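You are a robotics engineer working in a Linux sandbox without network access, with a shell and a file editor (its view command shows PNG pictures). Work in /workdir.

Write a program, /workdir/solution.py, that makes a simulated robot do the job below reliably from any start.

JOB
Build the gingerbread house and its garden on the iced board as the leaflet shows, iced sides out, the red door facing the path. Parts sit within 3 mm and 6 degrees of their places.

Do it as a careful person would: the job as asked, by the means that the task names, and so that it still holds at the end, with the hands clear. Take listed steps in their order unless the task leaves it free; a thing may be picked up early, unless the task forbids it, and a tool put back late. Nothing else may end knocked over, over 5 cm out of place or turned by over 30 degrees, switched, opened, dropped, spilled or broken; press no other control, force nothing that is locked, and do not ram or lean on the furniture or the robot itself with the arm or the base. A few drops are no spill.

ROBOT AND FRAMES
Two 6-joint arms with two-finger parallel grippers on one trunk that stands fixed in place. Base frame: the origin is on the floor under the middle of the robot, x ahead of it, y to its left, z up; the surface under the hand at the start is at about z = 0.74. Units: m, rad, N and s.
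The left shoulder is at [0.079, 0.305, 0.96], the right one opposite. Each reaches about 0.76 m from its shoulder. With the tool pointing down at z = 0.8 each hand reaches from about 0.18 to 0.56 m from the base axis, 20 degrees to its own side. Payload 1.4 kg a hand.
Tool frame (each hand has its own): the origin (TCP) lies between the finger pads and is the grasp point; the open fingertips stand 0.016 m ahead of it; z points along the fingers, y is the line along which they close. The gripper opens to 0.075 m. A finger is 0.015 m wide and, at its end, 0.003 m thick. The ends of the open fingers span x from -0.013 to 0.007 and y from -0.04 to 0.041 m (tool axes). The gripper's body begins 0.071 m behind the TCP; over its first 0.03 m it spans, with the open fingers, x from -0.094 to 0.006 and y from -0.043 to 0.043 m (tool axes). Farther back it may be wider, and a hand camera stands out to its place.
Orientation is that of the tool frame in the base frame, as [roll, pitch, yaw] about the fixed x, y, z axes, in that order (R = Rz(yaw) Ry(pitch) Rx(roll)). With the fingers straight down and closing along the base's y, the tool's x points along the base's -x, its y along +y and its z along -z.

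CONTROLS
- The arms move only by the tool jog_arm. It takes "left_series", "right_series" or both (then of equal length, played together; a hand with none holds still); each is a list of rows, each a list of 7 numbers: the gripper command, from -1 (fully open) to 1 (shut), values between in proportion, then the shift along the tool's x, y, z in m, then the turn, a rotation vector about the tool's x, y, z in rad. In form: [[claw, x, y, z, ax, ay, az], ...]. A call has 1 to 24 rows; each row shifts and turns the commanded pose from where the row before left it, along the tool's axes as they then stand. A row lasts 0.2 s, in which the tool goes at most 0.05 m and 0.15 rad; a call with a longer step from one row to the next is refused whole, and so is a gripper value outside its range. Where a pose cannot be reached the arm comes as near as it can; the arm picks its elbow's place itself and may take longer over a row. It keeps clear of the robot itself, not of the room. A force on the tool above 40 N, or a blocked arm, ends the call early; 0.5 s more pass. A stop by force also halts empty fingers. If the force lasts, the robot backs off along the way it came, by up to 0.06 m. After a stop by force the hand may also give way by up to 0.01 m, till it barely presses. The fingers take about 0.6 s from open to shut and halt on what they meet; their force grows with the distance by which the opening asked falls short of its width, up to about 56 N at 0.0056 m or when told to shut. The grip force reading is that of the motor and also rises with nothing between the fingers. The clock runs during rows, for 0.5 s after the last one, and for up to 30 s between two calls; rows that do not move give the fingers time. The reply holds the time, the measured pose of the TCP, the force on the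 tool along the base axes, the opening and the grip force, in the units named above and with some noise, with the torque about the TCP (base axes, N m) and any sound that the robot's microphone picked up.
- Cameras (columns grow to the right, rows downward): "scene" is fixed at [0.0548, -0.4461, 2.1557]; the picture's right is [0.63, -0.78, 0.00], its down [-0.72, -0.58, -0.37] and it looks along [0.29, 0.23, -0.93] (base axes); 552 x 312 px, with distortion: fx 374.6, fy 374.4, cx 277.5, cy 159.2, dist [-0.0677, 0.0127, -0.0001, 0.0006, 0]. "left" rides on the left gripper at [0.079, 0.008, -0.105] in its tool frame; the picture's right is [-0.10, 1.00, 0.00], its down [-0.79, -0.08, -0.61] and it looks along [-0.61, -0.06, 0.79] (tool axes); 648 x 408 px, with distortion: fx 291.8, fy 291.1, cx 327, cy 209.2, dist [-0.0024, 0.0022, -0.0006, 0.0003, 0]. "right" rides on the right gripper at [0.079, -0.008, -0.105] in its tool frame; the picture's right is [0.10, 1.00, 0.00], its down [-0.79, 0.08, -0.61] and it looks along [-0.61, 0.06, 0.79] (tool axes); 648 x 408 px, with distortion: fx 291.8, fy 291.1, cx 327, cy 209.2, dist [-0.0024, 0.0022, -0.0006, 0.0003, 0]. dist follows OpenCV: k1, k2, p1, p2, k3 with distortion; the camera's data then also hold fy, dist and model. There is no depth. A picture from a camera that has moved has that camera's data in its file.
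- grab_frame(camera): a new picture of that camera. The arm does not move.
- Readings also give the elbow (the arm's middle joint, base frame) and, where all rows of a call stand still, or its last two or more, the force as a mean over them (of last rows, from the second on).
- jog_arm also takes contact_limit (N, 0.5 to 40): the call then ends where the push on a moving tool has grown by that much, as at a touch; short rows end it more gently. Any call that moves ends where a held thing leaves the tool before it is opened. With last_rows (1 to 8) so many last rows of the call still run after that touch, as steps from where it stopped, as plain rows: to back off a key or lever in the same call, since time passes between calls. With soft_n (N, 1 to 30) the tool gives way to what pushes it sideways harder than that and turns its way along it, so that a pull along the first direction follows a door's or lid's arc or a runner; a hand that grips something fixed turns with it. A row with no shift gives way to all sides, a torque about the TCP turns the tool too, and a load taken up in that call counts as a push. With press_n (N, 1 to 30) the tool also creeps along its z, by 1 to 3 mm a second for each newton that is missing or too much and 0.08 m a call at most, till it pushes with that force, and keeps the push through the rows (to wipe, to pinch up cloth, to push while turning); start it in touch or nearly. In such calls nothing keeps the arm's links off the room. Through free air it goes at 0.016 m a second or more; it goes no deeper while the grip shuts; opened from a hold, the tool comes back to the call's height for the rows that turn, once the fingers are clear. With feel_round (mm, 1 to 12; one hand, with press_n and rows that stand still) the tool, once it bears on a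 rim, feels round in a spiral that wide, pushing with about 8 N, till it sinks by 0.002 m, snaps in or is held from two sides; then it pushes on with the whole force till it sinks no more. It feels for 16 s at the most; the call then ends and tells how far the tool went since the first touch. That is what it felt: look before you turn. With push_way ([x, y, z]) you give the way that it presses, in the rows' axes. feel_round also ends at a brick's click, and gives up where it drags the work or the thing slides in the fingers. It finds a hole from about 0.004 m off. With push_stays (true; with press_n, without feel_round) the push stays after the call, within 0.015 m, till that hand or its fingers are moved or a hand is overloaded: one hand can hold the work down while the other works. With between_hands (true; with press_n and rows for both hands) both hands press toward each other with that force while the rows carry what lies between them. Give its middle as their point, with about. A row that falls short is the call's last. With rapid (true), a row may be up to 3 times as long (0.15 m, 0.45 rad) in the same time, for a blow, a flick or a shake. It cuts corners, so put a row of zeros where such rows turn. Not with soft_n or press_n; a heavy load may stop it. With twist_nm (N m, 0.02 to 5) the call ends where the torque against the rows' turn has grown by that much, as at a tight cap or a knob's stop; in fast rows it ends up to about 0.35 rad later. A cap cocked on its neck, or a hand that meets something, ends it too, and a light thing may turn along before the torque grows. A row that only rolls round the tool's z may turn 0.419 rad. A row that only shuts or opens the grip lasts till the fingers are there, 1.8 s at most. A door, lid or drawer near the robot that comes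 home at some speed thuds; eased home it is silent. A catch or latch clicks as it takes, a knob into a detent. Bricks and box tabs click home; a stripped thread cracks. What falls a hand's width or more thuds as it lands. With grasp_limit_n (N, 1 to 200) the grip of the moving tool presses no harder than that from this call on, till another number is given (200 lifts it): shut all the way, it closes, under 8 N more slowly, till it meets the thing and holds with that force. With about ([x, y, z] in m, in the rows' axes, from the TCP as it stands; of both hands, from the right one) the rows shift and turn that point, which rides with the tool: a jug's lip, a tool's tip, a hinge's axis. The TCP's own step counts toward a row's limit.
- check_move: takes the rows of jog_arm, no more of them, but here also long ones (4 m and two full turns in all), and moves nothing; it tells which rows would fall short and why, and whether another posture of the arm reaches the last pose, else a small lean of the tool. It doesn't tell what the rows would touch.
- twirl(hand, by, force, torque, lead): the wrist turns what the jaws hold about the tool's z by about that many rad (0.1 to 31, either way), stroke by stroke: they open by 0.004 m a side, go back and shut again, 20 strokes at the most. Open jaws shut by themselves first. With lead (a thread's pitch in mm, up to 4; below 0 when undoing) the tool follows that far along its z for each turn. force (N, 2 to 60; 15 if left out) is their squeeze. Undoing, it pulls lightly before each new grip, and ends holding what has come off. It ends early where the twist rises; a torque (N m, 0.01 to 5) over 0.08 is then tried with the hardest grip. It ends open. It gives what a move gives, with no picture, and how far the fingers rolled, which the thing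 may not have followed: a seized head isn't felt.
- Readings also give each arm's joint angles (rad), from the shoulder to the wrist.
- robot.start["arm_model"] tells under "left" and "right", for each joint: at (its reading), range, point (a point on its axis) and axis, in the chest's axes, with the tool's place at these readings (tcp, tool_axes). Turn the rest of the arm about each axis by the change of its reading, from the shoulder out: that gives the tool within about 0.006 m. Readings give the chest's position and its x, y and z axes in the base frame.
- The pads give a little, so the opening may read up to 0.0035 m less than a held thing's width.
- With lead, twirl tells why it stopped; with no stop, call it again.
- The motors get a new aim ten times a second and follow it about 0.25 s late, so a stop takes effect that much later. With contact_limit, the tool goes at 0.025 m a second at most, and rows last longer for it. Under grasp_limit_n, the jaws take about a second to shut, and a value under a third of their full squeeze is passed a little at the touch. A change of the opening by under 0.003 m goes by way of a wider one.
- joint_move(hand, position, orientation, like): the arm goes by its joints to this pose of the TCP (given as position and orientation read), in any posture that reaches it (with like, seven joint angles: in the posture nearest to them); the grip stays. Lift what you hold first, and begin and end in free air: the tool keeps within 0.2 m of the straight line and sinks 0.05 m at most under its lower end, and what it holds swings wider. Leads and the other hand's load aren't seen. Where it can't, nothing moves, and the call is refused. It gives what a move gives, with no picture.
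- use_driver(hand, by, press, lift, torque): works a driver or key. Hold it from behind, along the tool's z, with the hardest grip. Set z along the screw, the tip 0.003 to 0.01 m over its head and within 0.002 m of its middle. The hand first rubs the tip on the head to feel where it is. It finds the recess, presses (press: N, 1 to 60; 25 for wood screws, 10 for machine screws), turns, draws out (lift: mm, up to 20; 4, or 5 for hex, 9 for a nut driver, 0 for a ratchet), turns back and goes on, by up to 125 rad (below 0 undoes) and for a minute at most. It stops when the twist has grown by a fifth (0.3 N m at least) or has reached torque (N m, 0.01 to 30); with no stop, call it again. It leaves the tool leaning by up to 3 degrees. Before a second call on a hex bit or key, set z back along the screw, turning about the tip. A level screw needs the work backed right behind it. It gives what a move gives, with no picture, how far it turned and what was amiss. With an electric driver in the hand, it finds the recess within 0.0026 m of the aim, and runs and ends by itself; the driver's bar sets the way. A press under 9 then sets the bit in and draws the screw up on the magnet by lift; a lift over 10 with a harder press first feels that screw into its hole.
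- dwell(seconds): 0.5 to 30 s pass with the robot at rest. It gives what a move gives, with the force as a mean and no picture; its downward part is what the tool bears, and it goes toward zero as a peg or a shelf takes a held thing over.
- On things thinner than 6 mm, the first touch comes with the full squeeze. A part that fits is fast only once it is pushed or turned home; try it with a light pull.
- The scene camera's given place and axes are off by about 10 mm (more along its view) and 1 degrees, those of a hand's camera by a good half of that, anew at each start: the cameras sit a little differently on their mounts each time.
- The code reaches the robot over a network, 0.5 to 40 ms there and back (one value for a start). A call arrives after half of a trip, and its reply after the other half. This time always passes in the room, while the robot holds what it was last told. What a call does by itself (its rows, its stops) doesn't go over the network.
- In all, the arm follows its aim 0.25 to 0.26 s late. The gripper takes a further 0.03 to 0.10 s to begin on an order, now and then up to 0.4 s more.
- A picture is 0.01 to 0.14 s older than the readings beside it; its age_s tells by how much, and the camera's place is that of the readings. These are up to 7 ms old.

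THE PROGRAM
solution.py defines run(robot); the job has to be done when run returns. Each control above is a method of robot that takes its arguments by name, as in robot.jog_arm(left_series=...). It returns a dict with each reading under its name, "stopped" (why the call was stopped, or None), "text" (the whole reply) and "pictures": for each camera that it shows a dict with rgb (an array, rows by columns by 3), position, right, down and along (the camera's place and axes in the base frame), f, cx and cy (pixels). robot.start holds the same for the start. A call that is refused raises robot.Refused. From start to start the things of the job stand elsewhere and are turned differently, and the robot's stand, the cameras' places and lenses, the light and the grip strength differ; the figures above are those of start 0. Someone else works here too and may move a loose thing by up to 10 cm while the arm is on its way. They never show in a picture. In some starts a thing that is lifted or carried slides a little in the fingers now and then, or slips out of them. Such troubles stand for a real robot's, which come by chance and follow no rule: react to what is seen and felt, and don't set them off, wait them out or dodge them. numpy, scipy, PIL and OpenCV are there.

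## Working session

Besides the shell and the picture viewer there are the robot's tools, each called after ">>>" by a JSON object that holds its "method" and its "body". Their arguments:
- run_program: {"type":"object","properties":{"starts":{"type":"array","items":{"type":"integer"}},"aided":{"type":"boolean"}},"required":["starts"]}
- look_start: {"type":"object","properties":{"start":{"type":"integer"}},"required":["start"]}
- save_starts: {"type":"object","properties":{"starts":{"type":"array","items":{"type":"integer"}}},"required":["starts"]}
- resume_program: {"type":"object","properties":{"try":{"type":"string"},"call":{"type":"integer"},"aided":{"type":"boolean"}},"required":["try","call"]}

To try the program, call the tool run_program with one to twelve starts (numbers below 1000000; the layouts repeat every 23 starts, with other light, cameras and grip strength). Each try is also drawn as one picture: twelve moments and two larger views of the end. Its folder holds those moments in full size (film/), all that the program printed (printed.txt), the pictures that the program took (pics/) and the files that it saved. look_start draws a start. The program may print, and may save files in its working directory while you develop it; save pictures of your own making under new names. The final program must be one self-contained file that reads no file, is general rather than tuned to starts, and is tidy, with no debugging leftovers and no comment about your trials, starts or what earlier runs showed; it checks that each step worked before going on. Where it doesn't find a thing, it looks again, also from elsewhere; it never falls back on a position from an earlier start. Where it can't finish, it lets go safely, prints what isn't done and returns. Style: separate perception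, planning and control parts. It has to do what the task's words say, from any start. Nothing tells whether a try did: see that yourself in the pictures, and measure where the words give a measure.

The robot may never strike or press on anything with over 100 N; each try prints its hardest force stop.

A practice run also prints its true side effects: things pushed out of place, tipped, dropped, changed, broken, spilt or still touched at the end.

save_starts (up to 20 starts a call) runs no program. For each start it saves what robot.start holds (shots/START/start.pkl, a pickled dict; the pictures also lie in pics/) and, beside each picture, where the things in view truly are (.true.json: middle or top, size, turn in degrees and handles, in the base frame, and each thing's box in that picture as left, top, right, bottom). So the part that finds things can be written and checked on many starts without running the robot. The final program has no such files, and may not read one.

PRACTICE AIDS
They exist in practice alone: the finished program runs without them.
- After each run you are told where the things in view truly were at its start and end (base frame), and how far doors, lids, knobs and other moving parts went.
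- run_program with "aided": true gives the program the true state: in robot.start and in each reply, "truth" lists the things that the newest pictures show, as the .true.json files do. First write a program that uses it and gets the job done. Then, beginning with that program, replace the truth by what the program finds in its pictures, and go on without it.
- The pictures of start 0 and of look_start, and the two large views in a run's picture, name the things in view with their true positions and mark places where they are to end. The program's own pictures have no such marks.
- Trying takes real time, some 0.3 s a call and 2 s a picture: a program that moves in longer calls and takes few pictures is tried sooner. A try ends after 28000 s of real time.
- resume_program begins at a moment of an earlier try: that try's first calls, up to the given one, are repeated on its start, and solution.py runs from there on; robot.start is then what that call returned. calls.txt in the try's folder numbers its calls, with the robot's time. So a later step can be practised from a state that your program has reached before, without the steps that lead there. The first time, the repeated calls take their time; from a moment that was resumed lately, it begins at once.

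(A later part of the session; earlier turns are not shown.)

```bash
cd /workdir; cat src/80_task.py | sed -n 330,610p
```

```text
        world, drive = self.world, self.drives[arm]
        costs, poses = self.planner.leaves(arm, arm.held, place, present_grasp(arm), GRACE)
        seating = Seating(arm, place, poses[0])

        def still_fits():
            return self.planner.leaves(arm, arm.held, place, present_grasp(arm), GRACE)[0][0] <= costs[0] + SETBACK

        hovers = np.array([seating.tool(place.depth + gap) for gap in (0.04, 0.03, 0.02, 0.012)])
        if misfit(arm.tool.pose, hovers[-1], PADS) > 0.03:
            hovers = arm.solve(hovers)
            merits = np.minimum(margin(hovers), 0.05) + np.minimum(arm.boxes(hovers).gap(world.obstacles()), 0.005)
            self.go(arm, *hovers[np.argsort(-merits, kind="stable")])
        self.post_watch(seating, 0, place.mouth)
        self.confirm(arm.held, seating.cameras, world.on(place.support))
        if not still_fits():
            return
        drive.glide(seating.tool(seating.height()), seating.tool(place.mouth + HOVER + 0.002), pace=0.006)
        self.measure(seating)
        if self.lower(seating, still_fits):
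            self.centre(seating)
            return self.release(seating)
        self.back_out(seating, place.depth + 2 * HOVER - seating.height())
        if still_fits():
            raise Stuck("the %s does not go in" % place.name)

    def lower(self, seating, still_fits):
        """Try the piece lightly, again and again, until it sinks in; tell whether it did."""
        place, drive = seating.place, self.drives[seating.arm]
        aside, blocks = np.zeros(3), 0
        while blocks < len(PROBES) and still_fits():
            level = seating.height()
            probe = (PROBES[blocks] + (0, self.world.swayed(place))) @ [np.cross((0, 1, 0), place.way), (0, 1, 0)]
            aim = max(min(level, place.mouth + 0.004) - 0.011, 0.0 if place.drop else -0.003)
            drive.glide(seating.tool(level, aside + probe), seating.tool(aim, aside + probe), pace=0.004, free=False)
            if not 0.003 < seating.height() < aim + 0.0045:
                self.measure(seating)
            if seating.is_tipped():
                self.ease_in(seating)
            if seating.height() < 0.0016 + 0.0001 * blocks + 0.2 * place.drop:
                return True
            if seating.height() > aim + 0.0045:
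                blocks += 1
                aside = np.clip(aside - 0.5 * (seating.sideways() - probe), -0.003, 0.003)
                self.back_out(seating, HOVER)
            else:
                aside = 0 * aside
        return not place.lean and seating.height() < 0.0035

    def ease_in(self, seating):
        """Slide a tipped piece towards its lower end, so that the other one drops in when it is let go."""
        piece, place, along = seating.piece, seating.place, seating.piece.pose[:3, 0]
        self.drives[seating.arm].glide(shifts(-0.003 * np.sign(along[2]) * along) @ seating.arm.tool.pose,
                                       pace=0.002, free=False)
        piece.put(place.support.pose @ place.pose)

    def back_out(self, seating, by):
        way = seating.place.support.pose[:3, :3] @ seating.place.way
        self.drives[seating.arm].glide(shifts(0.004 * way) @ seating.arm.tool.pose,
                                       seating.tool(seating.height() + by), pace=0.007)

    def centre(self, seating):
        """Bring a piece that has room to shift or to turn to the middle of its place."""
        drive = self.drives[seating.arm]
        for step in range(5):
            if seating.is_centred():
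                break
            if step:
                drive.press_on(seating.tool(seating.height()))
            else:
                drive.glide(seating.tool(0), pace=0.003, free=False)
            self.measure(seating)

    def release(self, seating):
        piece, place = seating.piece, seating.place.upright
        sunk = -place.way * (place.drop + seating.height()) * bool(place.drop)
        piece.attach(place.support)
        piece.local, place.piece = shifts(sunk) @ piece.local, piece
        self.world.jostle(piece, 2 * SEATED)
        self.planner.daring = 0.0
        self.let_go(seating.arm)
        if place.support is self.world.board:
            self.check(place, seating.cameras)

    def stand_up(self, place):
        """Push a leaning gable upright with the fingertips, so that it drops into its slot."""
        piece, (cost, arm, hold, goal) = place.piece, self.planner.prod(place)
        if np.isfinite(cost) and self.reach_for(arm, piece, hold):
            drive = self.drives[arm]
            drive.glide(goal, pace=0.003, free=False)
            drive.settle(goal, PADS[:1], 0.0015, 2)
            drive.draw_back()
            piece.local = place.pose
            self.world.jostle(piece, 2 * SEATED + TIPPED)
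            self.inspect()

    def adjust(self, place):
        """Set a piece true that is down in its place, without lifting it."""
        world, piece = self.world, place.piece
        arm, grasps = min(((arm, self.planner.takes(arm, piece, np.zeros(3), GRACE)) for arm in world.arms),
                          key=lambda choice: choice[1].costs.min())
        grasp = grasps[grasps.costs.argmin()]
        if grasp.costs < 12 and self.reach_for(arm, piece, grasp):
            self.grip(arm, piece, grasp)
            poses, held = place.poses(), inverse(place.support.pose) @ piece.pose
            seating = Seating(arm, place, poses[np.abs(poses - held).sum(axis=(1, 2)).argmin()])
            try:
                self.post_watch(seating, 0)
                self.measure(seating)
                self.drives[arm].glide(seating.tool(0), pace=0.003, free=False)
                self.measure(seating)
                self.centre(seating)
            finally:
                self.release(seating)

    # Checking

    def is_crooked(self, place):
        return (place.piece is not None and self.attempts[place] < 3
                and not place.holds(place.piece, 0.0025 if place.loose or place.kind == "cane" else 0.003))

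    def check(self, place, cameras):
        """Look at a piece that was just let go, and at everything if something seems amiss."""
        shares = self.eyes.review([self.eyes.view(arm) for arm in cameras])
        if place.piece not in shares or min(shares.values()) < 0.4 or any(map(self.is_crooked, self.world.places)):
            self.inspect()

    def inspect(self):
        """Look the work over from both sides, and free each place whose piece is not in it."""
        world, best = self.world, {}
        for arm in world.arms:
            for view in itertools.islice(self.tour(world.board.middle + (0, 0, 0.04), 0.24, [arm]), 1):
                for piece, share in self.eyes.review([view]).items():
                    best[piece] = max(best.get(piece, 0), share)
            self.go(arm, REST)
        for piece, share in best.items():
            if share < 0.35:
                world.lose(piece)
            else:
                world.claim(piece)

    # The order of things

    def free_pieces(self, place):
        """The pieces that could fill a place; strays come first."""
        world = self.world
        placed = [other.piece for other in world.places]
        free = [piece for piece in world.pieces if piece.name == place.kind and piece not in placed]
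        return [piece for piece in free if piece in world.strays or piece.parent not in world.racks] or free

    def plan(self, place):
        """The cheapest route for a piece to this place; one that is held too badly for any goes back to its rack."""
        world, planner = self.world, self.planner
        for arm in world.arms:
            if arm.held:
                starts = [(arm, present_grasp(arm))]
                route = planner.route(arm.held, place, starts)
                return route if np.isfinite(route.cost) else planner.route(arm.held, world.homes[arm.held], starts)
        return min((planner.route(piece, place, planner.first_holds(piece)) for piece in self.free_pieces(place)),
                   key=lambda route: route.cost)

    def advance(self, place):
        """Do the next thing that brings a piece nearer to this place."""
        if not self.held() and self.draw_near(self.free_pieces(place)):
            return
        route, grasp = self.plan(place), None
        try:
            if not np.isfinite(route.cost):
                self.planner.daring = min(self.planner.daring + GRACE / 2, 1.5 * GRACE)
                raise Stuck("no way to bring the %s to its place" % place.name)
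            arm, grasp = route.holds[0]
            if arm.held is None:
                self.take(arm, route.piece, grasp)
            elif len(route.holds) > 1:
                grasp = route.holds[1][1]
                self.hand_over(arm, grasp)
            else:
                self.insert(arm, route.place)
        except Stuck:
            if grasp is not None:
                self.planner.shun(route.piece, grasp)
            if route.piece in self.world.strays and not self.held():
                self.world.lose(route.piece)
            raise

    def recover(self):
        """After a mishap, settle which hand holds what; the free one is to watch from elsewhere."""
        world = self.world
        for arm in world.arms:
            if np.abs(self.drives[arm].lag()).max() > 0.05:
                self.drives[arm].regain()
            piece, other = arm.held, world.other(arm)
            if arm.has_dropped():
                arm.held = None
                if other.held is piece:
                    piece.attach(other.tool)
                else:
                    world.lose(piece)
        for arm in world.arms:
            if arm.held and arm.held.parent is not arm.tool:
                self.let_go(arm)
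            elif arm.held:
                self.poor_posts.append(world.other(arm).camera.pose[:3, 3])

    def held(self):
        return next((arm.held for arm in self.world.arms if arm.held), None)

    def next_place(self):
        """The first place, in the leaflet's order, that there is work to do for."""
        held = self.held()
        return next((place for place in self.world.places if (
            place.piece is None and place.kind == held.name if held else
            place.piece is None or self.is_crooked(place))), None)

    def step(self, place):
        """Do the next thing for a place; with none left, look whether all is well."""
        world = self.world
        missing = [body for body in [world.board] + world.racks + world.pieces if body in world.unknown]
        if missing:
            (self.search if missing[0] in world.pieces else self.locate)(missing[0])
        elif place is None:
            self.inspect()
            return self.next_place() is None
        elif place.piece is None:
            self.advance(place)
        else:
            self.attempts[place] += 1
            (self.stand_up if place.props(place.piece) else self.adjust)(place)
        return False

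    def build(self):
        mishaps = collections.Counter()
        with contextlib.suppress(Stuck):
            self.survey()
        for _ in range(150):
            place = self.next_place()
            try:
                if self.step(place):
                    return
            except Stuck as mishap:
                print("Trying again: %s." % mishap)
                mishaps[place] += 1
                with contextlib.suppress(Stuck):
                    self.recover()
                if mishaps[place] > 7:
                    return

    def tidy_up(self):
        """Put back what is still in a hand and the racks that were drawn near, and take both hands clear."""
        for _ in range(8):
            with contextlib.suppress(Stuck):
                self.recover()
                if self.held():
                    self.advance(self.world.homes[self.held()])
                for rack in self.world.racks:
                    if not self.held() and self.displaced(rack):
                        self.shove(rack, rack.pose @ self.origins[rack])
        for arm in self.world.arms:
            with contextlib.suppress(Stuck):
                if arm.held:
                    self.set_down(arm)
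                self.go(arm, REST)

    def undone(self):
        return [place.name for place in self.world.places if place.piece is None or not place.holds(place.piece)]


def run(robot):
    builder = Builder(robot)
    builder.build()
    builder.tidy_up()
    undone = builder.undone()
    print("Not done: %s." % ", ".join(undone) if undone else "The house and its garden are built.")
```

```bash
cd /workdir; cat src/60_plan.py
```

```text
# ============================================================================
# Planning: grasps, handovers, paths and points of view
# ============================================================================

STAND_OFF = 0.045     # a grasp is approached from this far back along the fingers
SPARE = 0.014         # by this much the fingers open wider than what they take
LEEWAY = 0.007        # and by this much when they let go
LIFT = 0.025          # a piece is drawn this far out of its rack
MEETING_POINTS = [(0.35, 0, 0.88), (0.3, 0, 0.9), (0.33, 0.1, 0.89), (0.33, -0.1, 0.89), (0.36, 0, 0.93),
                  (0.3, 0, 0.96), (0.4, 0, 1.0), (0.35, 0.1, 0.96), (0.35, -0.1, 0.96)]
GRACE = 0.002         # a plan keeps this much room in reserve for the grasp to turn out differently
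HOVER = 0.006         # the gap over its place at which a piece is lined up


class Grasps:
    """Tool poses in a piece's frame, with the widths gripped, a cost for each and the openings to come with."""

    def __init__(self, poses, widths, costs, openings=None):
        self.poses, self.widths, self.costs = map(np.asarray, (poses, widths, costs))
        self.openings = np.minimum(self.widths + SPARE if openings is None else openings, FULL_OPENING)

    def __getitem__(self, index):
        return Grasps(self.poses[index], self.widths[index], self.costs[index], self.openings[index])

    def __add__(self, other):
        return Grasps(np.r_[self.poses, other.poses], np.r_[self.widths, other.widths],
                      np.r_[self.costs, other.costs], np.r_[self.openings, other.openings])

    def __len__(self):
        return len(self.costs)

    def plus(self, costs):
        return Grasps(self.poses, self.widths, self.costs + costs, self.openings)

    def likeness(self, pose):
        apart = (self.poses - pose)[:, :3, 1:] / (1, 0.4, 0.02)
        return np.exp(-np.sum(apart ** 2, axis=(1, 2)))

    def best(self, count):
        """The cheapest ones, thinned out so that they differ."""
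        rank, chosen = self.costs.copy(), []
        while len(chosen) < count and np.isfinite(rank).any():
            chosen.append(rank.argmin())
            rank += self.likeness(self.poses[chosen[-1]])
            rank[chosen[-1]] = np.inf
        return self[np.array(chosen, int)]


def present_grasp(arm):
    return Grasps([inverse(arm.held.local)], [arm.width], [0.0])


def both_ways(tip, closing, along, width, cost):
    """The two tool poses that put the fingertips at a point, given in millimetres."""
    return [(frame((tip - 14.5 * along) * MM, np.c_[np.cross(y, along), y, along]), width * MM, cost)
            for y in (closing, -closing)]


def pinches(shape, slack):
    """Grasps on a biscuit's two faces, from every side; best within some slack of its middle."""
    mask = np.zeros((500, 500), np.uint8)
    cv2.fillPoly(mask, [np.rint(loop + 250).astype(np.int32) for loop in shape.loops], 1)
    z, x = np.argwhere(mask).mean(axis=0) - 250
    middle, grasps = np.array([x, 0, z]), []

    def inside(points):
        return mask[tuple(np.rint(points[..., [2, 0]].T + 250).astype(int))]

    for angle, aside in itertools.product(np.arange(0, 360, 15) * DEG, range(-63, 64, 7)):
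        along = np.array([np.sin(angle), 0, -np.cos(angle)])
        side = np.cross((0, 1, 0), along)
        line = middle + aside * side + np.outer(np.arange(-90, 90), along)
        hits = inside(line)
        for depth in (9.5, 15, 22, 30) if hits.any() else ():
            tip = line[hits.argmax()] + depth * along
            pad = tip + np.array([a * side - b * along for a in range(-6, 7, 2) for b in range(1, 20, 2)])
            cover, after_slide = inside(pad).mean(), inside(pad + (0, 0, 15)).mean()
            if cover > 0.35 and inside(tip - 2 * along):
                cost = (5 * (1 - cover) ** 2 + 4 * (1 - after_slide) ** 4
                        + norm((tip - 8 * along - middle) / (slack, 60, 60)) ** 2)
                grasps += both_ways(tip, np.array([0.0, 1, 0]), along, THICK, cost)
    return grasps


def clasps(centre, closing, depth, cost):
    """Grasps across a cane at one spot, from all round the level line of closing."""
    ways = [rot(angle * DEG * np.array(closing)) @ (0, 0, 1) for angle in range(0, 360, 15)]
    return [grasp for along in ways for grasp in both_ways(centre + depth * along, np.array(closing), along, 7.7, cost)]


def on_tiptoe(tilt):
    """The tool pose, tilted by so many degrees, that has the leading corner of the fingertips at the origin."""
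    return turn(y=-tilt * DEG) @ at(-7 * np.sign(tilt) - 1.5, 0, -14.5)


def nips():
    """Grasps across the stick, with the fingertips a little past its axis."""
    return [(turn(x=roll * DEG) @ at(x, 0, past, yaw) @ on_tiptoe(tilt),
             10.8 * MM, (x / 36) ** 2 + 2.5 / past + (tilt / 90) ** 2)
            for x, roll, yaw, tilt, past in itertools.product(
                (-30, -15, 0, 15, 30), range(0, 360, 15), (0, 180), range(-45, 76, 15), (2, 4, 6.5))]


def grasp_set(kind):
    """The grasps for everyday use; biscuits are safest taken by their faces."""
    shape, grasps = SHAPES[kind], []
    if kind == "cane":
        for z, angle in itertools.product((12, 26, 40), np.arange(0, 180, 22.5) * DEG):
            grasps += clasps((0, 0, z), (np.sin(angle), np.cos(angle), 0.0), 9, 1.3)
        grasps += clasps((6, 0, 58), (0.0, 1.0, 0.0), 12, 0.2)
    grasps = grasps or (nips() if kind == "stick" else pinches(shape, 15 if kind == "fence" else 60))
    grasps = Grasps(*zip(*grasps))
    return grasps[hand_boxes(grasps.poses, grasps.openings).gap(shape.boxes) > 0.0015]


def with_edge_holds(kind, grasps):
    """These grasps, and those across the edges of a piece that lies flat, with the fingertips just off the ground."""
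    for x, z, width, direction, tight in SPANS[kind.split()[-1]]:
        span = at(x, 0, z) @ turn(y=-direction * DEG) @ turn(x=90 * DEG) @ turn(z=90 * DEG)
        holds = Grasps(*zip(*[
            (span @ turn(y=face * DEG) @ at(0, 0, 2.0, yaw) @ at(aside + 6 * np.sign(tilt) - tilt / 7.5, 0)
             @ on_tiptoe(tilt), width * MM, 1 + (tilt / 35) ** 2 + (aside / 4) ** 2, width * MM + (LEEWAY if tight else SPARE))
            for face, yaw, tilt, aside in itertools.product((0, 180), (0, 180), range(-30, 46, 15), range(-4, 5, 2))]))
        gaps = hand_boxes(holds.poses, holds.openings).gap(SHAPES[kind].boxes)
        grasps += holds.plus(penalty(gaps, 0.0, 0.002))[gaps > 0.0005]
    return grasps


def edge_pushes():
    """Tool poses, in a rack's frame, with both fingertips before its near side."""
    return Grasps(*zip(*[
        push for y, pitch in itertools.product((-88, -94), np.array((15, 22, 30)) * DEG) for push in both_ways(
            np.array([0, y, -9.0]), np.array([1.0, 0, 0]), np.array([0, np.sin(pitch), -np.cos(pitch)]), 46, 1 - pitch)]))


def until_touch(tool, opening, way, boxes):
    """The tool pose, shifted along a way, at which the fingers come up against these boxes."""
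    tools = shifts(np.outer(np.arange(0, 0.03, 0.0005), way)) @ tool
    clear = finger_boxes(tools, opening).gap(boxes) > 0
    return tools[np.argmax(clear[:-1] & ~clear[1:])]


def prods(shape, way):
    """Tool poses, in a gable's frame, with the fingertips before the face that is to be pushed this way."""
    choices = []
    for yaw, pitch in itertools.product(range(-45, 46, 15), np.array((35, 50, 65)) * DEG):
        axes = rot((0, 0, yaw * DEG))
        along = axes @ (way * np.sin(pitch) - (0, 0, np.cos(pitch)))
        choices += [(shifts(-HOVER * way) @ until_touch(pose, SPARE, way, shape.boxes), width, cost)
                    for pose, width, cost in both_ways((0, 0, 68) - 25 * way, axes[:, 0], along, 0, (yaw / 45) ** 2)]
    choices = Grasps(*zip(*choices))
    return choices[hand_boxes(choices.poses, SPARE).gap(shape.boxes) > 0.8 * HOVER]


def penalty(value, least, ample):
    """A cost that is small for an ample value, and grows without bound towards the least."""
    return np.where(value > least, ((ample - least) / np.maximum(value - least, 1e-9)) ** 1.5 / 4, np.inf)


def height_cost(poses):
    """Brittle things are best carried low."""
    return 15 * np.maximum(poses[..., 2, 3] - 0.89, 0)


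def posture_cost(arm, tools, grace=0.0):
    return penalty(margin(arm.solve(tools)) + 10 * grace, 0.0, 0.2)


def station_cost(arm, piece, grasps, spare, rise, obstacles, grace=0.0):
    """The cost of taking or leaving a piece at a pose, by each grasp."""
    tools = piece @ grasps.poses
    above = rise * (1 + 0.025 / max(norm(rise), 0.001))
    stops = np.stack([tools, tools @ shift(z=-STAND_OFF), shifts(rise) @ tools, tools, shifts(above) @ tools])
    costs = posture_cost(arm, stops[:3], grace).max(axis=0)
    able = np.flatnonzero(costs < 20)
    costs[costs >= 20] = np.inf
    if len(able):
        openings = np.minimum(np.add.outer((spare, spare, 0, 0, 0), grasps.widths[able]), FULL_OPENING)
        gaps = arm.boxes(arm.solve(stops[:, able]), openings, load=False).gap(obstacles, 0.015)
        costs[able] += penalty(gaps.min(axis=0) + grace, 0.0, 0.006)
    return costs


def meeting_cost(first, second, grace=0.0):
    """For each pair of grasps, the cost of two hands holding one piece by them."""
    def room(tools, openings):
        return Boxes.join([hand_boxes(tools, openings), WAKE.boxes.at(tools)])

    costs = np.empty((len(first), len(second)))
    for i, (pose, opening) in enumerate(zip(first.poses, first.openings)):
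        gaps = room(inverse(pose) @ second.poses, second.openings).gap(room(np.eye(4), opening), 0.025)
        costs[i] = penalty(gaps + grace, 0.003, 0.016)
    return costs


class Route:
    """How a piece gets to its place: the hands in turn, each with its grasp."""

    def __init__(self, piece, place, cost=np.inf, holds=()):
        self.piece, self.place, self.cost, self.holds = piece, place, cost, holds


class Planner:
    HANDOVER = 4.0
    LEANING = 60.0
    STOPOVER = 3.0

    def __init__(self, world):
        self.world = world
        self.daring = 0.0  # by this much a plan may go nearer to things, where there is no other
        self.grasps = {kind: grasp_set(kind) for kind in SHAPES}
        self.stray_grasps = {kind: with_edge_holds(kind, grasps) for kind, grasps in self.grasps.items()}

    def shun(self, piece, grasp):
        """Make grasps like one that failed less likely to be chosen."""
        for sets in (self.grasps, self.stray_grasps):
            sets[piece.name] = sets[piece.name].plus(2 * sets[piece.name].likeness(grasp.poses))

    def way_out(self, piece):
        """The shift that frees a piece from where it is."""
        for place in self.world.places:
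            if piece.name == place.kind and norm(place.miss(piece)) < 0.015:
                return self.world.board.pose[:3, :3] @ place.way * max(place.depth + HOVER, LIFT)
        return np.array([0, 0, LIFT])

    def takes(self, arm, piece, rise, grace=0.0):
        """The piece's grasps, with the cost of taking it from where it is."""
        grasps = (self.stray_grasps if piece in self.world.strays else self.grasps)[piece.name]
        afloat, obstacles = piece.boxes().gap(FURNITURE), self.world.obstacles([piece])
        pose = shift(z=-afloat) @ piece.pose if piece in self.world.strays and afloat < 0.005 else piece.pose
        return grasps.plus(station_cost(arm, pose, grasps, SPARE, rise, obstacles, grace + self.daring))

    def leaves(self, arm, piece, place, grasps, grace=0.0):
        """For each grasp, the cost of putting a piece in its place, and the pose it then has."""
        support, obstacles = place.support.pose, self.world.obstacles([piece])
        rise = support[:3, :3] @ place.way * (place.depth + HOVER)
        poses = place.poses()
        costs = np.array([station_cost(arm, support @ pose, grasps, LEEWAY, rise, obstacles, grace + self.daring)
                          for pose in poses])
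        return costs.min(axis=0) + self.LEANING * place.lean, poses[costs.argmin(axis=0)]

    def meeting_poses(self, piece, middle):
        """Poses of the piece in the free air before the board."""
        return shifts(middle) @ TURNINGS @ shifts(-piece.shape.middle)

    def handover_costs(self, piece, giver, given, taken):
        """For each pair of grasps, the cost of passing the piece from one to the other."""
        poses = self.meeting_poses(piece, (0.36, 0, 0.93))[:, None]
        giving = posture_cost(giver, poses @ given.poses).astype(np.float32)
        taking = posture_cost(self.world.other(giver), poses @ taken.poses).astype(np.float32)
        postures = np.array([(column[:, None] + taking).min(axis=0) for column in giving.T])
        return self.HANDOVER + postures + meeting_cost(given, taken)

    def passing_cost(self, giver, given, grasp):
        """The cost of the other hand's coming to this grasp, with the giver standing as it does."""
        tools = giver.tool.pose @ inverse(given.poses[0]) @ grasp.poses @ np.array([np.eye(4), shift(z=-STAND_OFF)])
        return (meeting_cost(given, grasp[None], GRACE)[0, 0]
                + posture_cost(self.world.other(giver), tools, GRACE).max())

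    def first_holds(self, piece):
        return [(arm, self.takes(arm, piece, self.way_out(piece))) for arm in self.world.arms]

    def route(self, piece, place, starts):
        """The cheapest route from any of the first holds, given as arms with their grasps.

        A cane may first be stood in a hole turned another way, and be taken up again from there."""
        world, grasps, places = self.world, self.grasps[piece.name], place.ways_in()
        routes = [self.direct(piece, way, starts) for way in places]
        if place.support is world.board and place.kind == "cane" and routes[0].cost > self.STOPOVER:
            routes += [self.stopover(piece, place, starts, hole.turned(yaw * DEG)) for hole in world.places
                       if hole.kind == "cane" and hole.piece is None for yaw in (-50, -90, -130)]
        for count, way, (arm, first) in itertools.product((1, 2, 3), places, starts):
            least = min(*(route.cost for route in routes), 200) - count * (self.HANDOVER + 1) - first.costs.min()
            if least > 0:
                last = grasps.plus(self.leaves(world.other(arm) if count % 2 else arm, piece, way, grasps)[0])
                if last.costs.min() < least:
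                    stages = [first.best(60)] + [grasps.best(120)] * (count - 1) + [last.best(60)]
                    routes.append(self.relay(piece, way, arm, stages))
        return min(routes, key=lambda route: route.cost)

    def direct(self, piece, place, starts):
        """The cheapest route in one hand."""
        routes = [Route(piece, place)]
        for arm, first in starts:
            first = first[np.isfinite(first.costs)]
            if len(first):
                costs = first.costs + self.leaves(arm, piece, place, first, GRACE if arm.held else 0.0)[0]
                routes.append(Route(piece, place, costs.min(), [(arm, first[costs.argmin()])]))
        return min(routes, key=lambda route: route.cost)

    def stopover(self, piece, place, starts, stop):
        """The route to a stop on the way, at the cost of going on from there too."""
        route = self.direct(piece, stop, starts)
        with piece.supposed(place.support.pose @ route.place.pose):
            route.cost += self.STOPOVER + self.direct(piece, place, self.first_holds(piece)).cost
        return route

    def relay(self, piece, place, arm, stages):
        """The cheapest chain of grasps, one from each stage, with the hands taking turns."""
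        if not all(map(len, stages)):
            return Route(piece, place)
        costs, chains = stages[0].costs, [[(arm, grasp)] for grasp in stages[0]]
        for given, taken in zip(stages, stages[1:]):
            totals = costs[:, None] + self.handover_costs(piece, arm, given, taken) + taken.costs
            arm, costs = self.world.other(arm), totals.min(axis=0)
            chains = [chains[i] + [(arm, grasp)] for i, grasp in zip(totals.argmin(axis=0), taken)]
        return Route(piece, place, costs.min(), chains[costs.argmin()])

    def meeting(self, giver, grasp):
        """The giver's postures for passing its piece on to this grasp, best first."""
        piece, taker = giver.held, self.world.other(giver)
        poses = np.concatenate([self.meeting_poses(piece, middle) for middle in MEETING_POINTS])
        giving, taking = poses @ inverse(piece.local), poses @ grasp.poses
        back = shift(z=-STAND_OFF)
        stops = [(giver, giving), (giver, giving @ back), (taker, taking), (taker, taking @ back)]
        costs = sum(posture_cost(arm, tools) for arm, tools in stops)
        costs += 0.1 * sum(np.abs(arm.solve(tools) - REST).sum(axis=1) for arm, tools in stops[::2])
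        costs += height_cost(poses @ shifts(piece.shape.middle))
        cheapest = np.argsort(costs.reshape(len(MEETING_POINTS), -1), axis=1)[:, :10]
        obstacles, choices = self.world.obstacles(), []
        for index in (cheapest.T + len(TURNINGS) * np.arange(len(MEETING_POINTS))).ravel():
            if np.isfinite(costs[index]):
                gives, takes = giver.solve(giving[index]), taker.solve(taking[index])
                room = min(arm.boxes(arm.solve(tools[index])).gap(obstacles) for arm, tools in stops)
                apart = min(giver.link_boxes(gives).gap(taker.boxes(takes)),
                            taker.link_boxes(takes).gap(giver.boxes(gives)))
                choices.append((costs[index] + penalty(min(room, apart), 0.015, 0.03), index))
        return [giver.solve(giving[index]) for cost, index in sorted(choices) if np.isfinite(cost)]

    def prod(self, place):
        """The hand and the tool pose, in its frame, that push a leaning gable upright; and where the tool ends."""
        world, piece, way = self.world, place.piece, place.pose[1, :3]
        holds, obstacles = prods(piece.shape, way), world.obstacles([piece])
        upright = place.support.pose @ place.pose @ shifts(HOVER * way)
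        costs = np.array([holds.costs + sum(station_cost(arm, pose, holds, SPARE, np.zeros(3), obstacles)
                                            for pose in (piece.pose, upright)) for arm in world.arms])
        hand, index = np.unravel_index(costs.argmin(), costs.shape)
        return costs.min(), world.arms[hand], holds[index], upright @ holds.poses[index]

    def reach_cost(self, piece):
        return min(grasps.costs.min() for _, grasps in self.first_holds(piece))

    def nearer_pose(self, rack):
        """Where a rack is best drawn to for its pieces to be within reach; None if it had better stay."""
        world = self.world
        others = Boxes.join([body.boxes() for body in world.things() if not body.rides_on(rack)])

        def cost(pose):
            with rack.supposed(pose):
                return sum(min(self.reach_cost(piece), 8) for piece in world.on(rack)[1:])

        best, least, room = None, cost(rack.pose) - 0.5, rack.boxes().gap(others, 0.025)
        for distance, aside in itertools.product((0.03, 0.05, 0.07, 0.09, 0.11), (-0.35, 0, 0.35)):
            pose = rack.pose @ shift(aside * distance, -distance)
            if rack.shape.boxes.at(pose).gap(others) >= room and cost(pose) + 12 * distance < least:
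                best, least = pose, cost(pose) + 12 * distance
        return best

    def shove(self, rack, goal):
        """The hand and the tool pose, in the rack's frame, that slide it to a goal.

        It is pushed by its near side, and drawn by open fingers low round one of its biscuits."""
        world, move = self.world, offset(rack.pose, goal)[:3]
        options = [(edge_pushes(), [])] if move[1] > 0 else []
        for piece in world.on(rack)[1:] if move[1] < 0 else ():
            grasps = self.grasps[piece.name]
            poses = piece.local @ grasps.poses
            tips = poses[:, :3] @ (0, 0, 0.0145, 1)
            costs = tips[:, 2] / 0.02 + np.abs(np.cross(tips, move)[:, 2]) / norm(move) / 0.02
            options += [(Grasps(poses, grasps.widths, costs), [piece])] * (
                piece.name not in CANDY and piece not in world.strays)
        choices = []
        for arm, (holds, between_fingers) in itertools.product(world.arms, options):
            for pose in (rack.pose, goal):
                with rack.supposed(pose):
                    holds = holds.plus(station_cost(arm, pose, holds, SPARE, np.zeros(3),
                                                    world.obstacles(between_fingers)))
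            choices.append((holds.costs.min(), arm, holds[holds.costs.argmin()]))
        return min(choices, key=lambda choice: choice[0], default=(np.inf, None, None))
```

```bash
cd /workdir; cat src/70_motion.py; cat src/50_arm.py | sed -n 60,205p; cat dev/x11.py
```

```text
# ============================================================================
# Control: moving soft arms with friction in their joints
# ============================================================================

FRICTION = np.array([0.005, 0.014, 0.009, 0.0095, 0.008, 0.007])  # lag of each joint, rad
GENTLE, UNLIMITED = 8.0, 200.0  # limits on the squeeze, N
STRAIN = 0.055  # a tool that lags by this much pushes with some 10 N


def in_rows(start, goals):
    """Poses that lead through the goals in steps short enough for a row."""
    poses = [start]
    for goal in goals:
        step = offset(poses[-1], goal)
        poses += list(between(poses[-1], goal, int(max(norm(step[:3]) / 0.045, norm(step[3:]) / 0.14)) + 1))
    return poses[1:]


class Drive:
    """Moves one arm. Joints lag their command by their friction, which it makes up for."""

    def __init__(self, robot, world, arm, drives):
        self.robot, self.world, self.arm, self.drives = robot, world, arm, drives
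        self.command = arm.read_pose(arm.joints)
        self.grip = float(1 - 2 * min(arm.opening / FULL_OPENING, 1))
        self.droop = np.zeros(6)
        self.limit = UNLIMITED

    def send(self, postures, grip=None, **options):
        """Command the postures, one a row, and then a row in which only the grip may change."""
        grip = self.grip if grip is None else grip
        poses = in_rows(self.command, self.arm.read_pose(postures))
        poses.append(poses[-1])
        while poses:
            poses = self.play(poses[:24], grip, options) + poses[24:]

    def play(self, poses, grip, options):
        """One call; returns the poses that remain if a merely light hold has ended it early."""
        rows = [[self.grip] + offset(a, b).tolist() for a, b in zip([self.command] + poses, poses)]
        rows[-1][0] = grip
        try:
            reply = self.robot.jog_arm(**{self.arm.name + "_series": rows}, **options)
        except self.robot.Refused as refusal:
            raise Stuck("the %s arm would not move: %s" % (self.arm.name, refusal))
        self.grip = grip
        for arm in self.world.arms:
            arm.take_reading(reply)
        self.command, cut_short = poses[-1], "out of reach" in reply["text"]
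        for drive in self.drives.values() if reply["stopped"] or cut_short else ():
            drive.regain()
        if any(arm.has_dropped() for arm in self.world.arms):
            raise Stuck("a piece has slipped out of the fingers")
        if cut_short:
            raise Stuck("the %s arm cannot get there" % self.arm.name)
        if not reply["stopped"]:
            return []
        if "held thing" not in reply["stopped"]:
            raise Stuck("the %s arm was stopped: %s" % (self.arm.name, reply["stopped"]))
        nearest = np.argmin([norm(offset(self.command, pose) * np.repeat((1, 0.2), 3)) for pose in poses])
        return in_rows(self.command, poses[nearest:])

    def regain(self):
        """Set the command anew to where the arm is, after a call that may have left it elsewhere."""
        arm = self.arm
        self.command = arm.read_pose(arm.joints)
        with contextlib.suppress(self.robot.Refused):
            arm.take_reading(self.robot.joint_move(
                hand=arm.name, position=self.command[:3, 3].tolist(), like=arm.angles,
                orientation=Rotation.from_matrix(self.command[:3, :3]).as_euler("xyz").tolist()))

    def lag(self):
        return self.arm.read_joints(self.command) - self.arm.joints - self.droop

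    def learn(self, change):
        """After a free move, what lag is not friction is droop; a stretched arm lags for other reasons."""
        moved = (np.abs(change) > 0.012) & (self.arm.joints[2] > 0.7)
        self.droop += 0.25 * moved * np.clip(self.lag() - FRICTION * np.sign(change), -0.012, 0.012)

    def leg(self, a, b, obstacles):
        """Postures for the rows from a to b: slow near things, and towards both ends."""
        line = joint_line(a, b, 0.02)
        done = np.abs(line - a).max(axis=1)
        pace = np.minimum(np.interp(self.arm.boxes(line).gap(obstacles), (0.005, 0.035), (0.025, 0.09)),
                          0.025 + 0.7 * np.minimum(done, done[-1] - done))
        rows = np.r_[0, np.cumsum(2 * np.diff(done) / (pace[1:] + pace[:-1]))]
        shares = np.interp(np.linspace(0, rows[-1], int(rows[-1]) + 2)[1:], rows, np.linspace(0, 1, len(line)))
        return a + np.outer(shares, b - a) + self.droop + FRICTION * np.clip((b - a) / 0.003, -1, 1)

    def travel(self, path):
        """Go through postures in the free air."""
        obstacles = self.world.around(self.arm)
        legs = [(a, b) for a, b in zip([self.arm.joints] + path, path) if np.abs(b - a).max() > 0.002]
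        if legs:
            self.send(np.concatenate([self.leg(a, b, obstacles) for a, b in legs]))
            self.learn(legs[-1][1] - legs[-1][0])

    def glide(self, *goals, pace=0.012, free=True, load=0.0):
        """Move the true tool straight through poses nearby, by the pace in each row."""
        arm, poses, ways = self.arm, [self.arm.tool.pose], []
        for goal in goals:
            step = offset(poses[-1], goal)
            count = int(max(norm(step[:3]), 0.2 * norm(step[3:])) / pace) + 1
            poses += list(between(poses[-1], goal, count))
            ways += [count] * count
        changes = arm.solve(np.array(poses))
        ways = np.clip(np.diff(changes, axis=0) * np.array(ways)[:, None] / 0.0015, -1, 1)
        backlash = arm.flaws.values[12:] * np.abs(ways) * (np.sign(ways) - arm.slack_side)
        before, rest = arm.joints, arm.joints + self.droop + load
        self.send(rest + np.r_[0.8 * FRICTION * ways[:1], changes[1:] - changes[0] + backlash + FRICTION * ways])
        if free and len(goals) == 1:
            self.learn(arm.joints - before)

    def settle(self, goal, spots, tolerance, tries=4):
        """Glide until spots on the tool are where the goal puts them; returns by how much they miss.

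        A stretched arm tends to overshoot, so less is asked with each try."""
        for attempt in range(tries):
            if misfit(self.arm.tool.pose, goal, spots) < tolerance * (1 + 0.3 * attempt):
                break
            self.glide(goal)
        return misfit(self.arm.tool.pose, goal, spots)

    def draw_back(self):
        self.glide(self.arm.tool.pose @ shift(z=-STAND_OFF), pace=0.008, free=False)

    def jaws(self, width, limit=None):
        """The jaws shake the joints loose, so the arm is first relieved of what it still lags."""
        options = {} if limit in (None, self.limit) else {"grasp_limit_n": limit}
        self.limit = limit or self.limit
        self.send([self.arm.joints + 0.5 * self.droop], float(np.clip(1 - 2 * width / FULL_OPENING, -1, 1)), **options)

    def prepare(self, width):
        """The jaws step by whole millimetres from where they stand, so they start from shut."""
        self.jaws(0.0, UNLIMITED)
        self.jaws(width)

    def pinch(self, width, firmly):
        """Biscuits shatter under a firm squeeze: on their faces, ask for just a little less than the width,
        and across their edges have the force limited."""
        if firmly or width < 0.014:
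            self.jaws((width / MM // 2 * 2 + 0.4 - 2 * firmly) * MM)
        else:
            self.jaws(0.0, GENTLE)
        return self.arm.grips(width)

    def push(self, goal, stride):
        """Glide in strides against a load that the joints give way to; returns the share of the way made."""
        arm, start = self.arm, self.arm.tool.pose
        move, done = offset(start, goal), 0.0
        length = norm(move[:3])
        for _ in range(int(length / stride) + 10):
            if done > length - 0.002 or norm(offset(arm.read_pose(arm.joints), self.command)[:3]) > STRAIN:
                break
            self.press_on(start @ nudge(move * min((done + stride) / length, 1)))
            done = offset(start, arm.tool.pose)[:3] @ move[:3] / length
        return done / length

    def press_on(self, goal):
        """Glide on, keeping up the force that the joints already bear beyond their friction."""
        lag = self.lag()
        self.glide(goal, pace=0.004, free=False, load=lag - np.clip(lag, -FRICTION, FRICTION))
    return [shifts(np.multiply.outer(0.5 * opening, (0, side, 0))) for side in (1, -1)]


def finger_boxes(tools, opening):
    return Boxes.join([finger.boxes.at(tools @ local) for finger, local in zip(FINGERS, finger_frames(opening))])


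def hand_boxes(tools, opening):
    return Boxes.join([PALM.boxes.at(tools), finger_boxes(tools, opening)])


def read_tool(reading, name):
    rotation = Rotation.from_euler("xyz", reading[name + "_orientation"]).as_matrix()
    return frame(reading[name + "_position"], rotation)


def read_camera(picture):
    axes = np.array([picture["right"], picture["down"], picture["along"]], float).T
    return frame(picture["position"], orthonormal(axes))


class Flaws:
    """An arm's errors: the place of its foot, its joints' zeros and their backlash."""

    SIGMA = np.r_[[0.006] * 3, [0.02] * 3, 0.01, 0.025, 0.03, 0.04, 0.04, 0.04, [0.002] * 6]

    def __init__(self):
        self.values = np.r_[np.zeros(12), 0.002, np.zeros(5)]

    def move(self, step):
        self.values = self.values + step


class Arm:
    """One arm's readings, and the estimate of its true tool and camera."""

    BACKLASH = 0.003

    def __init__(self, name, start, belief):
        self.name, self.side, self.belief = name, SIDES[name], belief
        self.foot = shift(0.06, 0.3 * self.side, 0.96)
        read = read_tool(start, name)
        self.mount = inverse(read) @ read_camera(start["pictures"][name])
        self.joints = self.read_joints(read)
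        self.slack_side = np.zeros(6)
        self.flaws = Flaws()
        self.tool = Body(name + " hand", PALM, local=read)
        self.camera = Body(name + " camera", parent=self.tool, local=self.mount)
        self.fingers = [Body(name + " finger", shape, self.tool) for shape in FINGERS]
        self.links = [Body(name + " link", shape) for shape in LINKS]
        self.sight = View(start["pictures"][name], self.camera, [])
        self.held = None
        belief.doubt(self.flaws, Flaws.SIGMA)
        belief.doubt(self.camera, (0.004, 0.004, 0.007, 0.007, 0.007, 0.007))
        belief.doubt(self.tool, np.zeros(6))
        self.follow(read, memory=0.0)
        self.take_reading(start)

    def read_joints(self, read):
        return joint_angles(inverse(self.foot) @ read, self.side)

    def read_pose(self, joints):
        return self.foot @ link_frames(joints, self.side)[-1]

    def frames(self, joints, flaws=None):
        """True frames of the links at these joint readings."""
        flaws = self.flaws.values if flaws is None else flaws
        foot = self.foot @ nudge(flaws[:6])
        true = joints + flaws[6:12] - flaws[12:] * self.slack_side
        return [foot @ link for link in link_frames(true, self.side)]

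    def solve(self, tools):
        """Joint readings at which the tool is truly at these poses."""
        flaws = self.flaws.values
        true = joint_angles(inverse(self.foot @ nudge(flaws[:6])) @ tools, self.side)
        beyond = true[..., 2:3] <= FOREARM_BEND
        return np.where(beyond, true, true - flaws[6:12] + flaws[12:] * self.slack_side)

    def sensitivity(self):
        """The modelled tool pose, and how it changes with each flaw."""
        pose = self.frames(self.joints)[-1]
        others = [self.frames(self.joints, self.flaws.values + 1e-5 * e)[-1] for e in np.eye(18)]
        return pose, np.array([offset(pose, other) for other in others]).T / 1e-5

    def follow(self, read, memory=None):
        """Carry the estimate of the true tool over to a new reading."""
        joints = self.read_joints(read)
        change = joints - self.joints
        if memory is None:
            if np.abs(change).max() < 1e-5:
                return
            memory = np.exp(-np.abs(change).max() / 0.3)
        old_pose, old = self.sensitivity()
        self.joints = joints
        self.slack_side = np.clip(self.slack_side + change / self.BACKLASH, -1, 1)
        pose, new = self.sensitivity()
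        self.tool.local = pose @ nudge(memory * offset(old_pose, self.tool.local))
        by_joint = new[:, 6:12] * np.minimum(0.5 * np.abs(change), 0.0012)
        noise = by_joint @ by_joint.T + np.diag(
            (1 - memory ** 2) * np.repeat((0.001, 0.003), 3) ** 2 + np.repeat((1e-4, 4e-4), 3) ** 2)
        self.belief.predict(self.tool, [self.flaws, self.tool],
                            np.c_[new - memory * old, memory * np.eye(6)], noise)

    def take_reading(self, reading):
        self.follow(read_tool(reading, self.name))
        self.angles = list(reading[self.name + "_joint angles"])
        self.opening = reading[self.name + "_grip_width"]
        self.squeeze = reading[self.name + "_finger_force"]
        for finger, local in zip(self.fingers, finger_frames(self.opening)):
            finger.local = local

    def grips(self, width):
        return self.squeeze > HOLDING and self.opening > width - 0.005

    def has_dropped(self):
        return self.held is not None and not self.grips(self.width)

    def take_picture(self, picture):
        self.follow(read_camera(picture) @ inverse(self.mount))

    def bodies(self):
        for link, pose in zip(self.links, self.frames(self.joints)):
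            link.local = pose
        return [self.tool] + self.fingers + self.links

    @contextlib.contextmanager
    def supposed(self, joints):
        """For a while, the arm counts as standing at these joint readings."""
        before = self.joints, self.tool.local
        self.joints, self.tool.local = joints, self.frames(joints)[-1]
        try:
            yield
        finally:
            self.joints, self.tool.local = before

    def link_boxes(self, joints):
        return Boxes.join([link.boxes.at(pose) for link, pose in zip(LINKS, self.frames(joints))])

    def boxes(self, joints=None, opening=None, load=True):
        """The room that the arm and its load take at these joint readings."""
        joints = self.joints if joints is None else joints
        tools = self.frames(joints)[-1]
        parts = [self.link_boxes(joints), hand_boxes(tools, self.opening if opening is None else opening)]
        if load and self.held:
            parts.append(self.held.shape.boxes.at(tools @ self.held.local))
        return Boxes.join(parts)

LIMIT=1250
def main(B):
    W=B.world;seed=int(abs(SPY.start['left_position'][0])*1e4+abs(SPY.start['right_position'][1])*1e6);rng=np.random.default_rng(seed)
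    SPY.limit=LIMIT
    B.survey()
    kinds=['stick','cane','wall','fence','wall','tall tree','roof','cane','small tree','door gable','stick','window gable']
    kinds=list(np.roll(kinds,seed%12))
    P=Drive.play;CARRY=[False];TODO=[None]
    def drop(s):
        arm=s.arm;piece=arm.held;m=piece.middle;TODO[0]=None;grip=s.grip
        z=[0.]*6;o=max(grip-0.3,-1)
        r=SPY.jog_arm(**{arm.name+'_series':[[o]+z]*4})
        r=SPY.jog_arm(**{arm.name+'_series':[[grip]+z]})
        for a in W.arms: a.take_reading(r)
        print('\nDROP call %d %s from %s'%(SPY.n,piece.name,np.round(m,3)))
        if arm.has_dropped(): raise Stuck('a piece has slipped out of the fingers')
    def play(s,poses,grip,options):
        arm=s.arm
        if arm.held and TODO[0] is not None and not W.other(arm).held and grip==s.grip and CARRY[0] and arm.width<0.0115:
            left=TODO[0];TODO[0]-=len(poses)
            if left<len(poses):
                P(s,poses[:max(left,1)],grip,{});drop(s);return poses[max(left,1):]
        return P(s,poses,grip,options)
    Drive.play=play
    def carrying(cls,name):
        f=getattr(cls,name)
        def g(*a,**k):
            CARRY[0]=True
            try: return f(*a,**k)
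            finally: CARRY[0]=False
        setattr(cls,name,g)
    carrying(Drive,'travel')
    PW=Builder.post_watch
    def pw(s,seating,*h):
        if TODO[0] is not None: drop(s.drives[seating.arm])
        return PW(s,seating,*h)
    Builder.post_watch=pw
    S=Builder.search
    def search(s,piece):
        S(s,piece);print('FOUND call %d %s at %s ny %.2f on %s %s'%(SPY.n,piece.name,np.round(piece.middle,4),piece.pose[2,1],piece.parent and piece.parent.name,'stray' if piece in W.strays else 'seated'))
    Builder.search=search
    def crashed(n0): return any('crash' in k.get('text','') for _,_,k in SPY.log[n0:])
    def junk():
        for a in W.arms:
            if a.held:
                q=a.held;a.held=None;W.lose(q);B.drives[a].jaws(0.03)
        for q in W.pieces:
            if q in W.unknown: W.unknown.remove(q);q.put(shift(3,0,0));q.name='junk'
            if q in W.strays: W.strays.discard(q);q.name='junk'
    for kind in kinds:
        place=next((p for p in W.places if p.kind==kind and p.piece is None),None)
        if place is None or not B.free_pieces(place): continue
        n0,mishaps,drops=SPY.n,0,0;TODO[0]=int(rng.integers(0,50));target=place
        while target.piece is None or B.is_crooked(target):
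            try:
                if drops and kind in('wall','roof','stick') and B.held() and (B.planner.route(B.held(),place,[(a,present_grasp(a)) for a in W.arms if a.held]).holds[1:]==[]): break
                B.step(target)
            except Stuck as m:
                print('Trying again: %s.'%m);mishaps+=1;drops+='slipped' in str(m)
                with contextlib.suppress(Stuck): B.recover()
                if mishaps>4 or crashed(n0): break
        ok=target.piece is not None or bool(B.held()) and mishaps<=4 and not crashed(n0)
        print('RESULT %s %s calls %d mishaps %d'%(kind,'CRASH' if crashed(n0) else 'ok' if ok else 'FAILED',SPY.n-n0,mishaps));TODO[0]=None
        if ok and B.held():
            for _ in range(4):
                with contextlib.suppress(Stuck):
                    if B.held():
                        a=next(a for a in W.arms if a.held);q=a.held;B.set_down(a);q.name='junk'
        if not ok or B.held(): junk()
VERBOSE=0
KEEP=('Error',)
```

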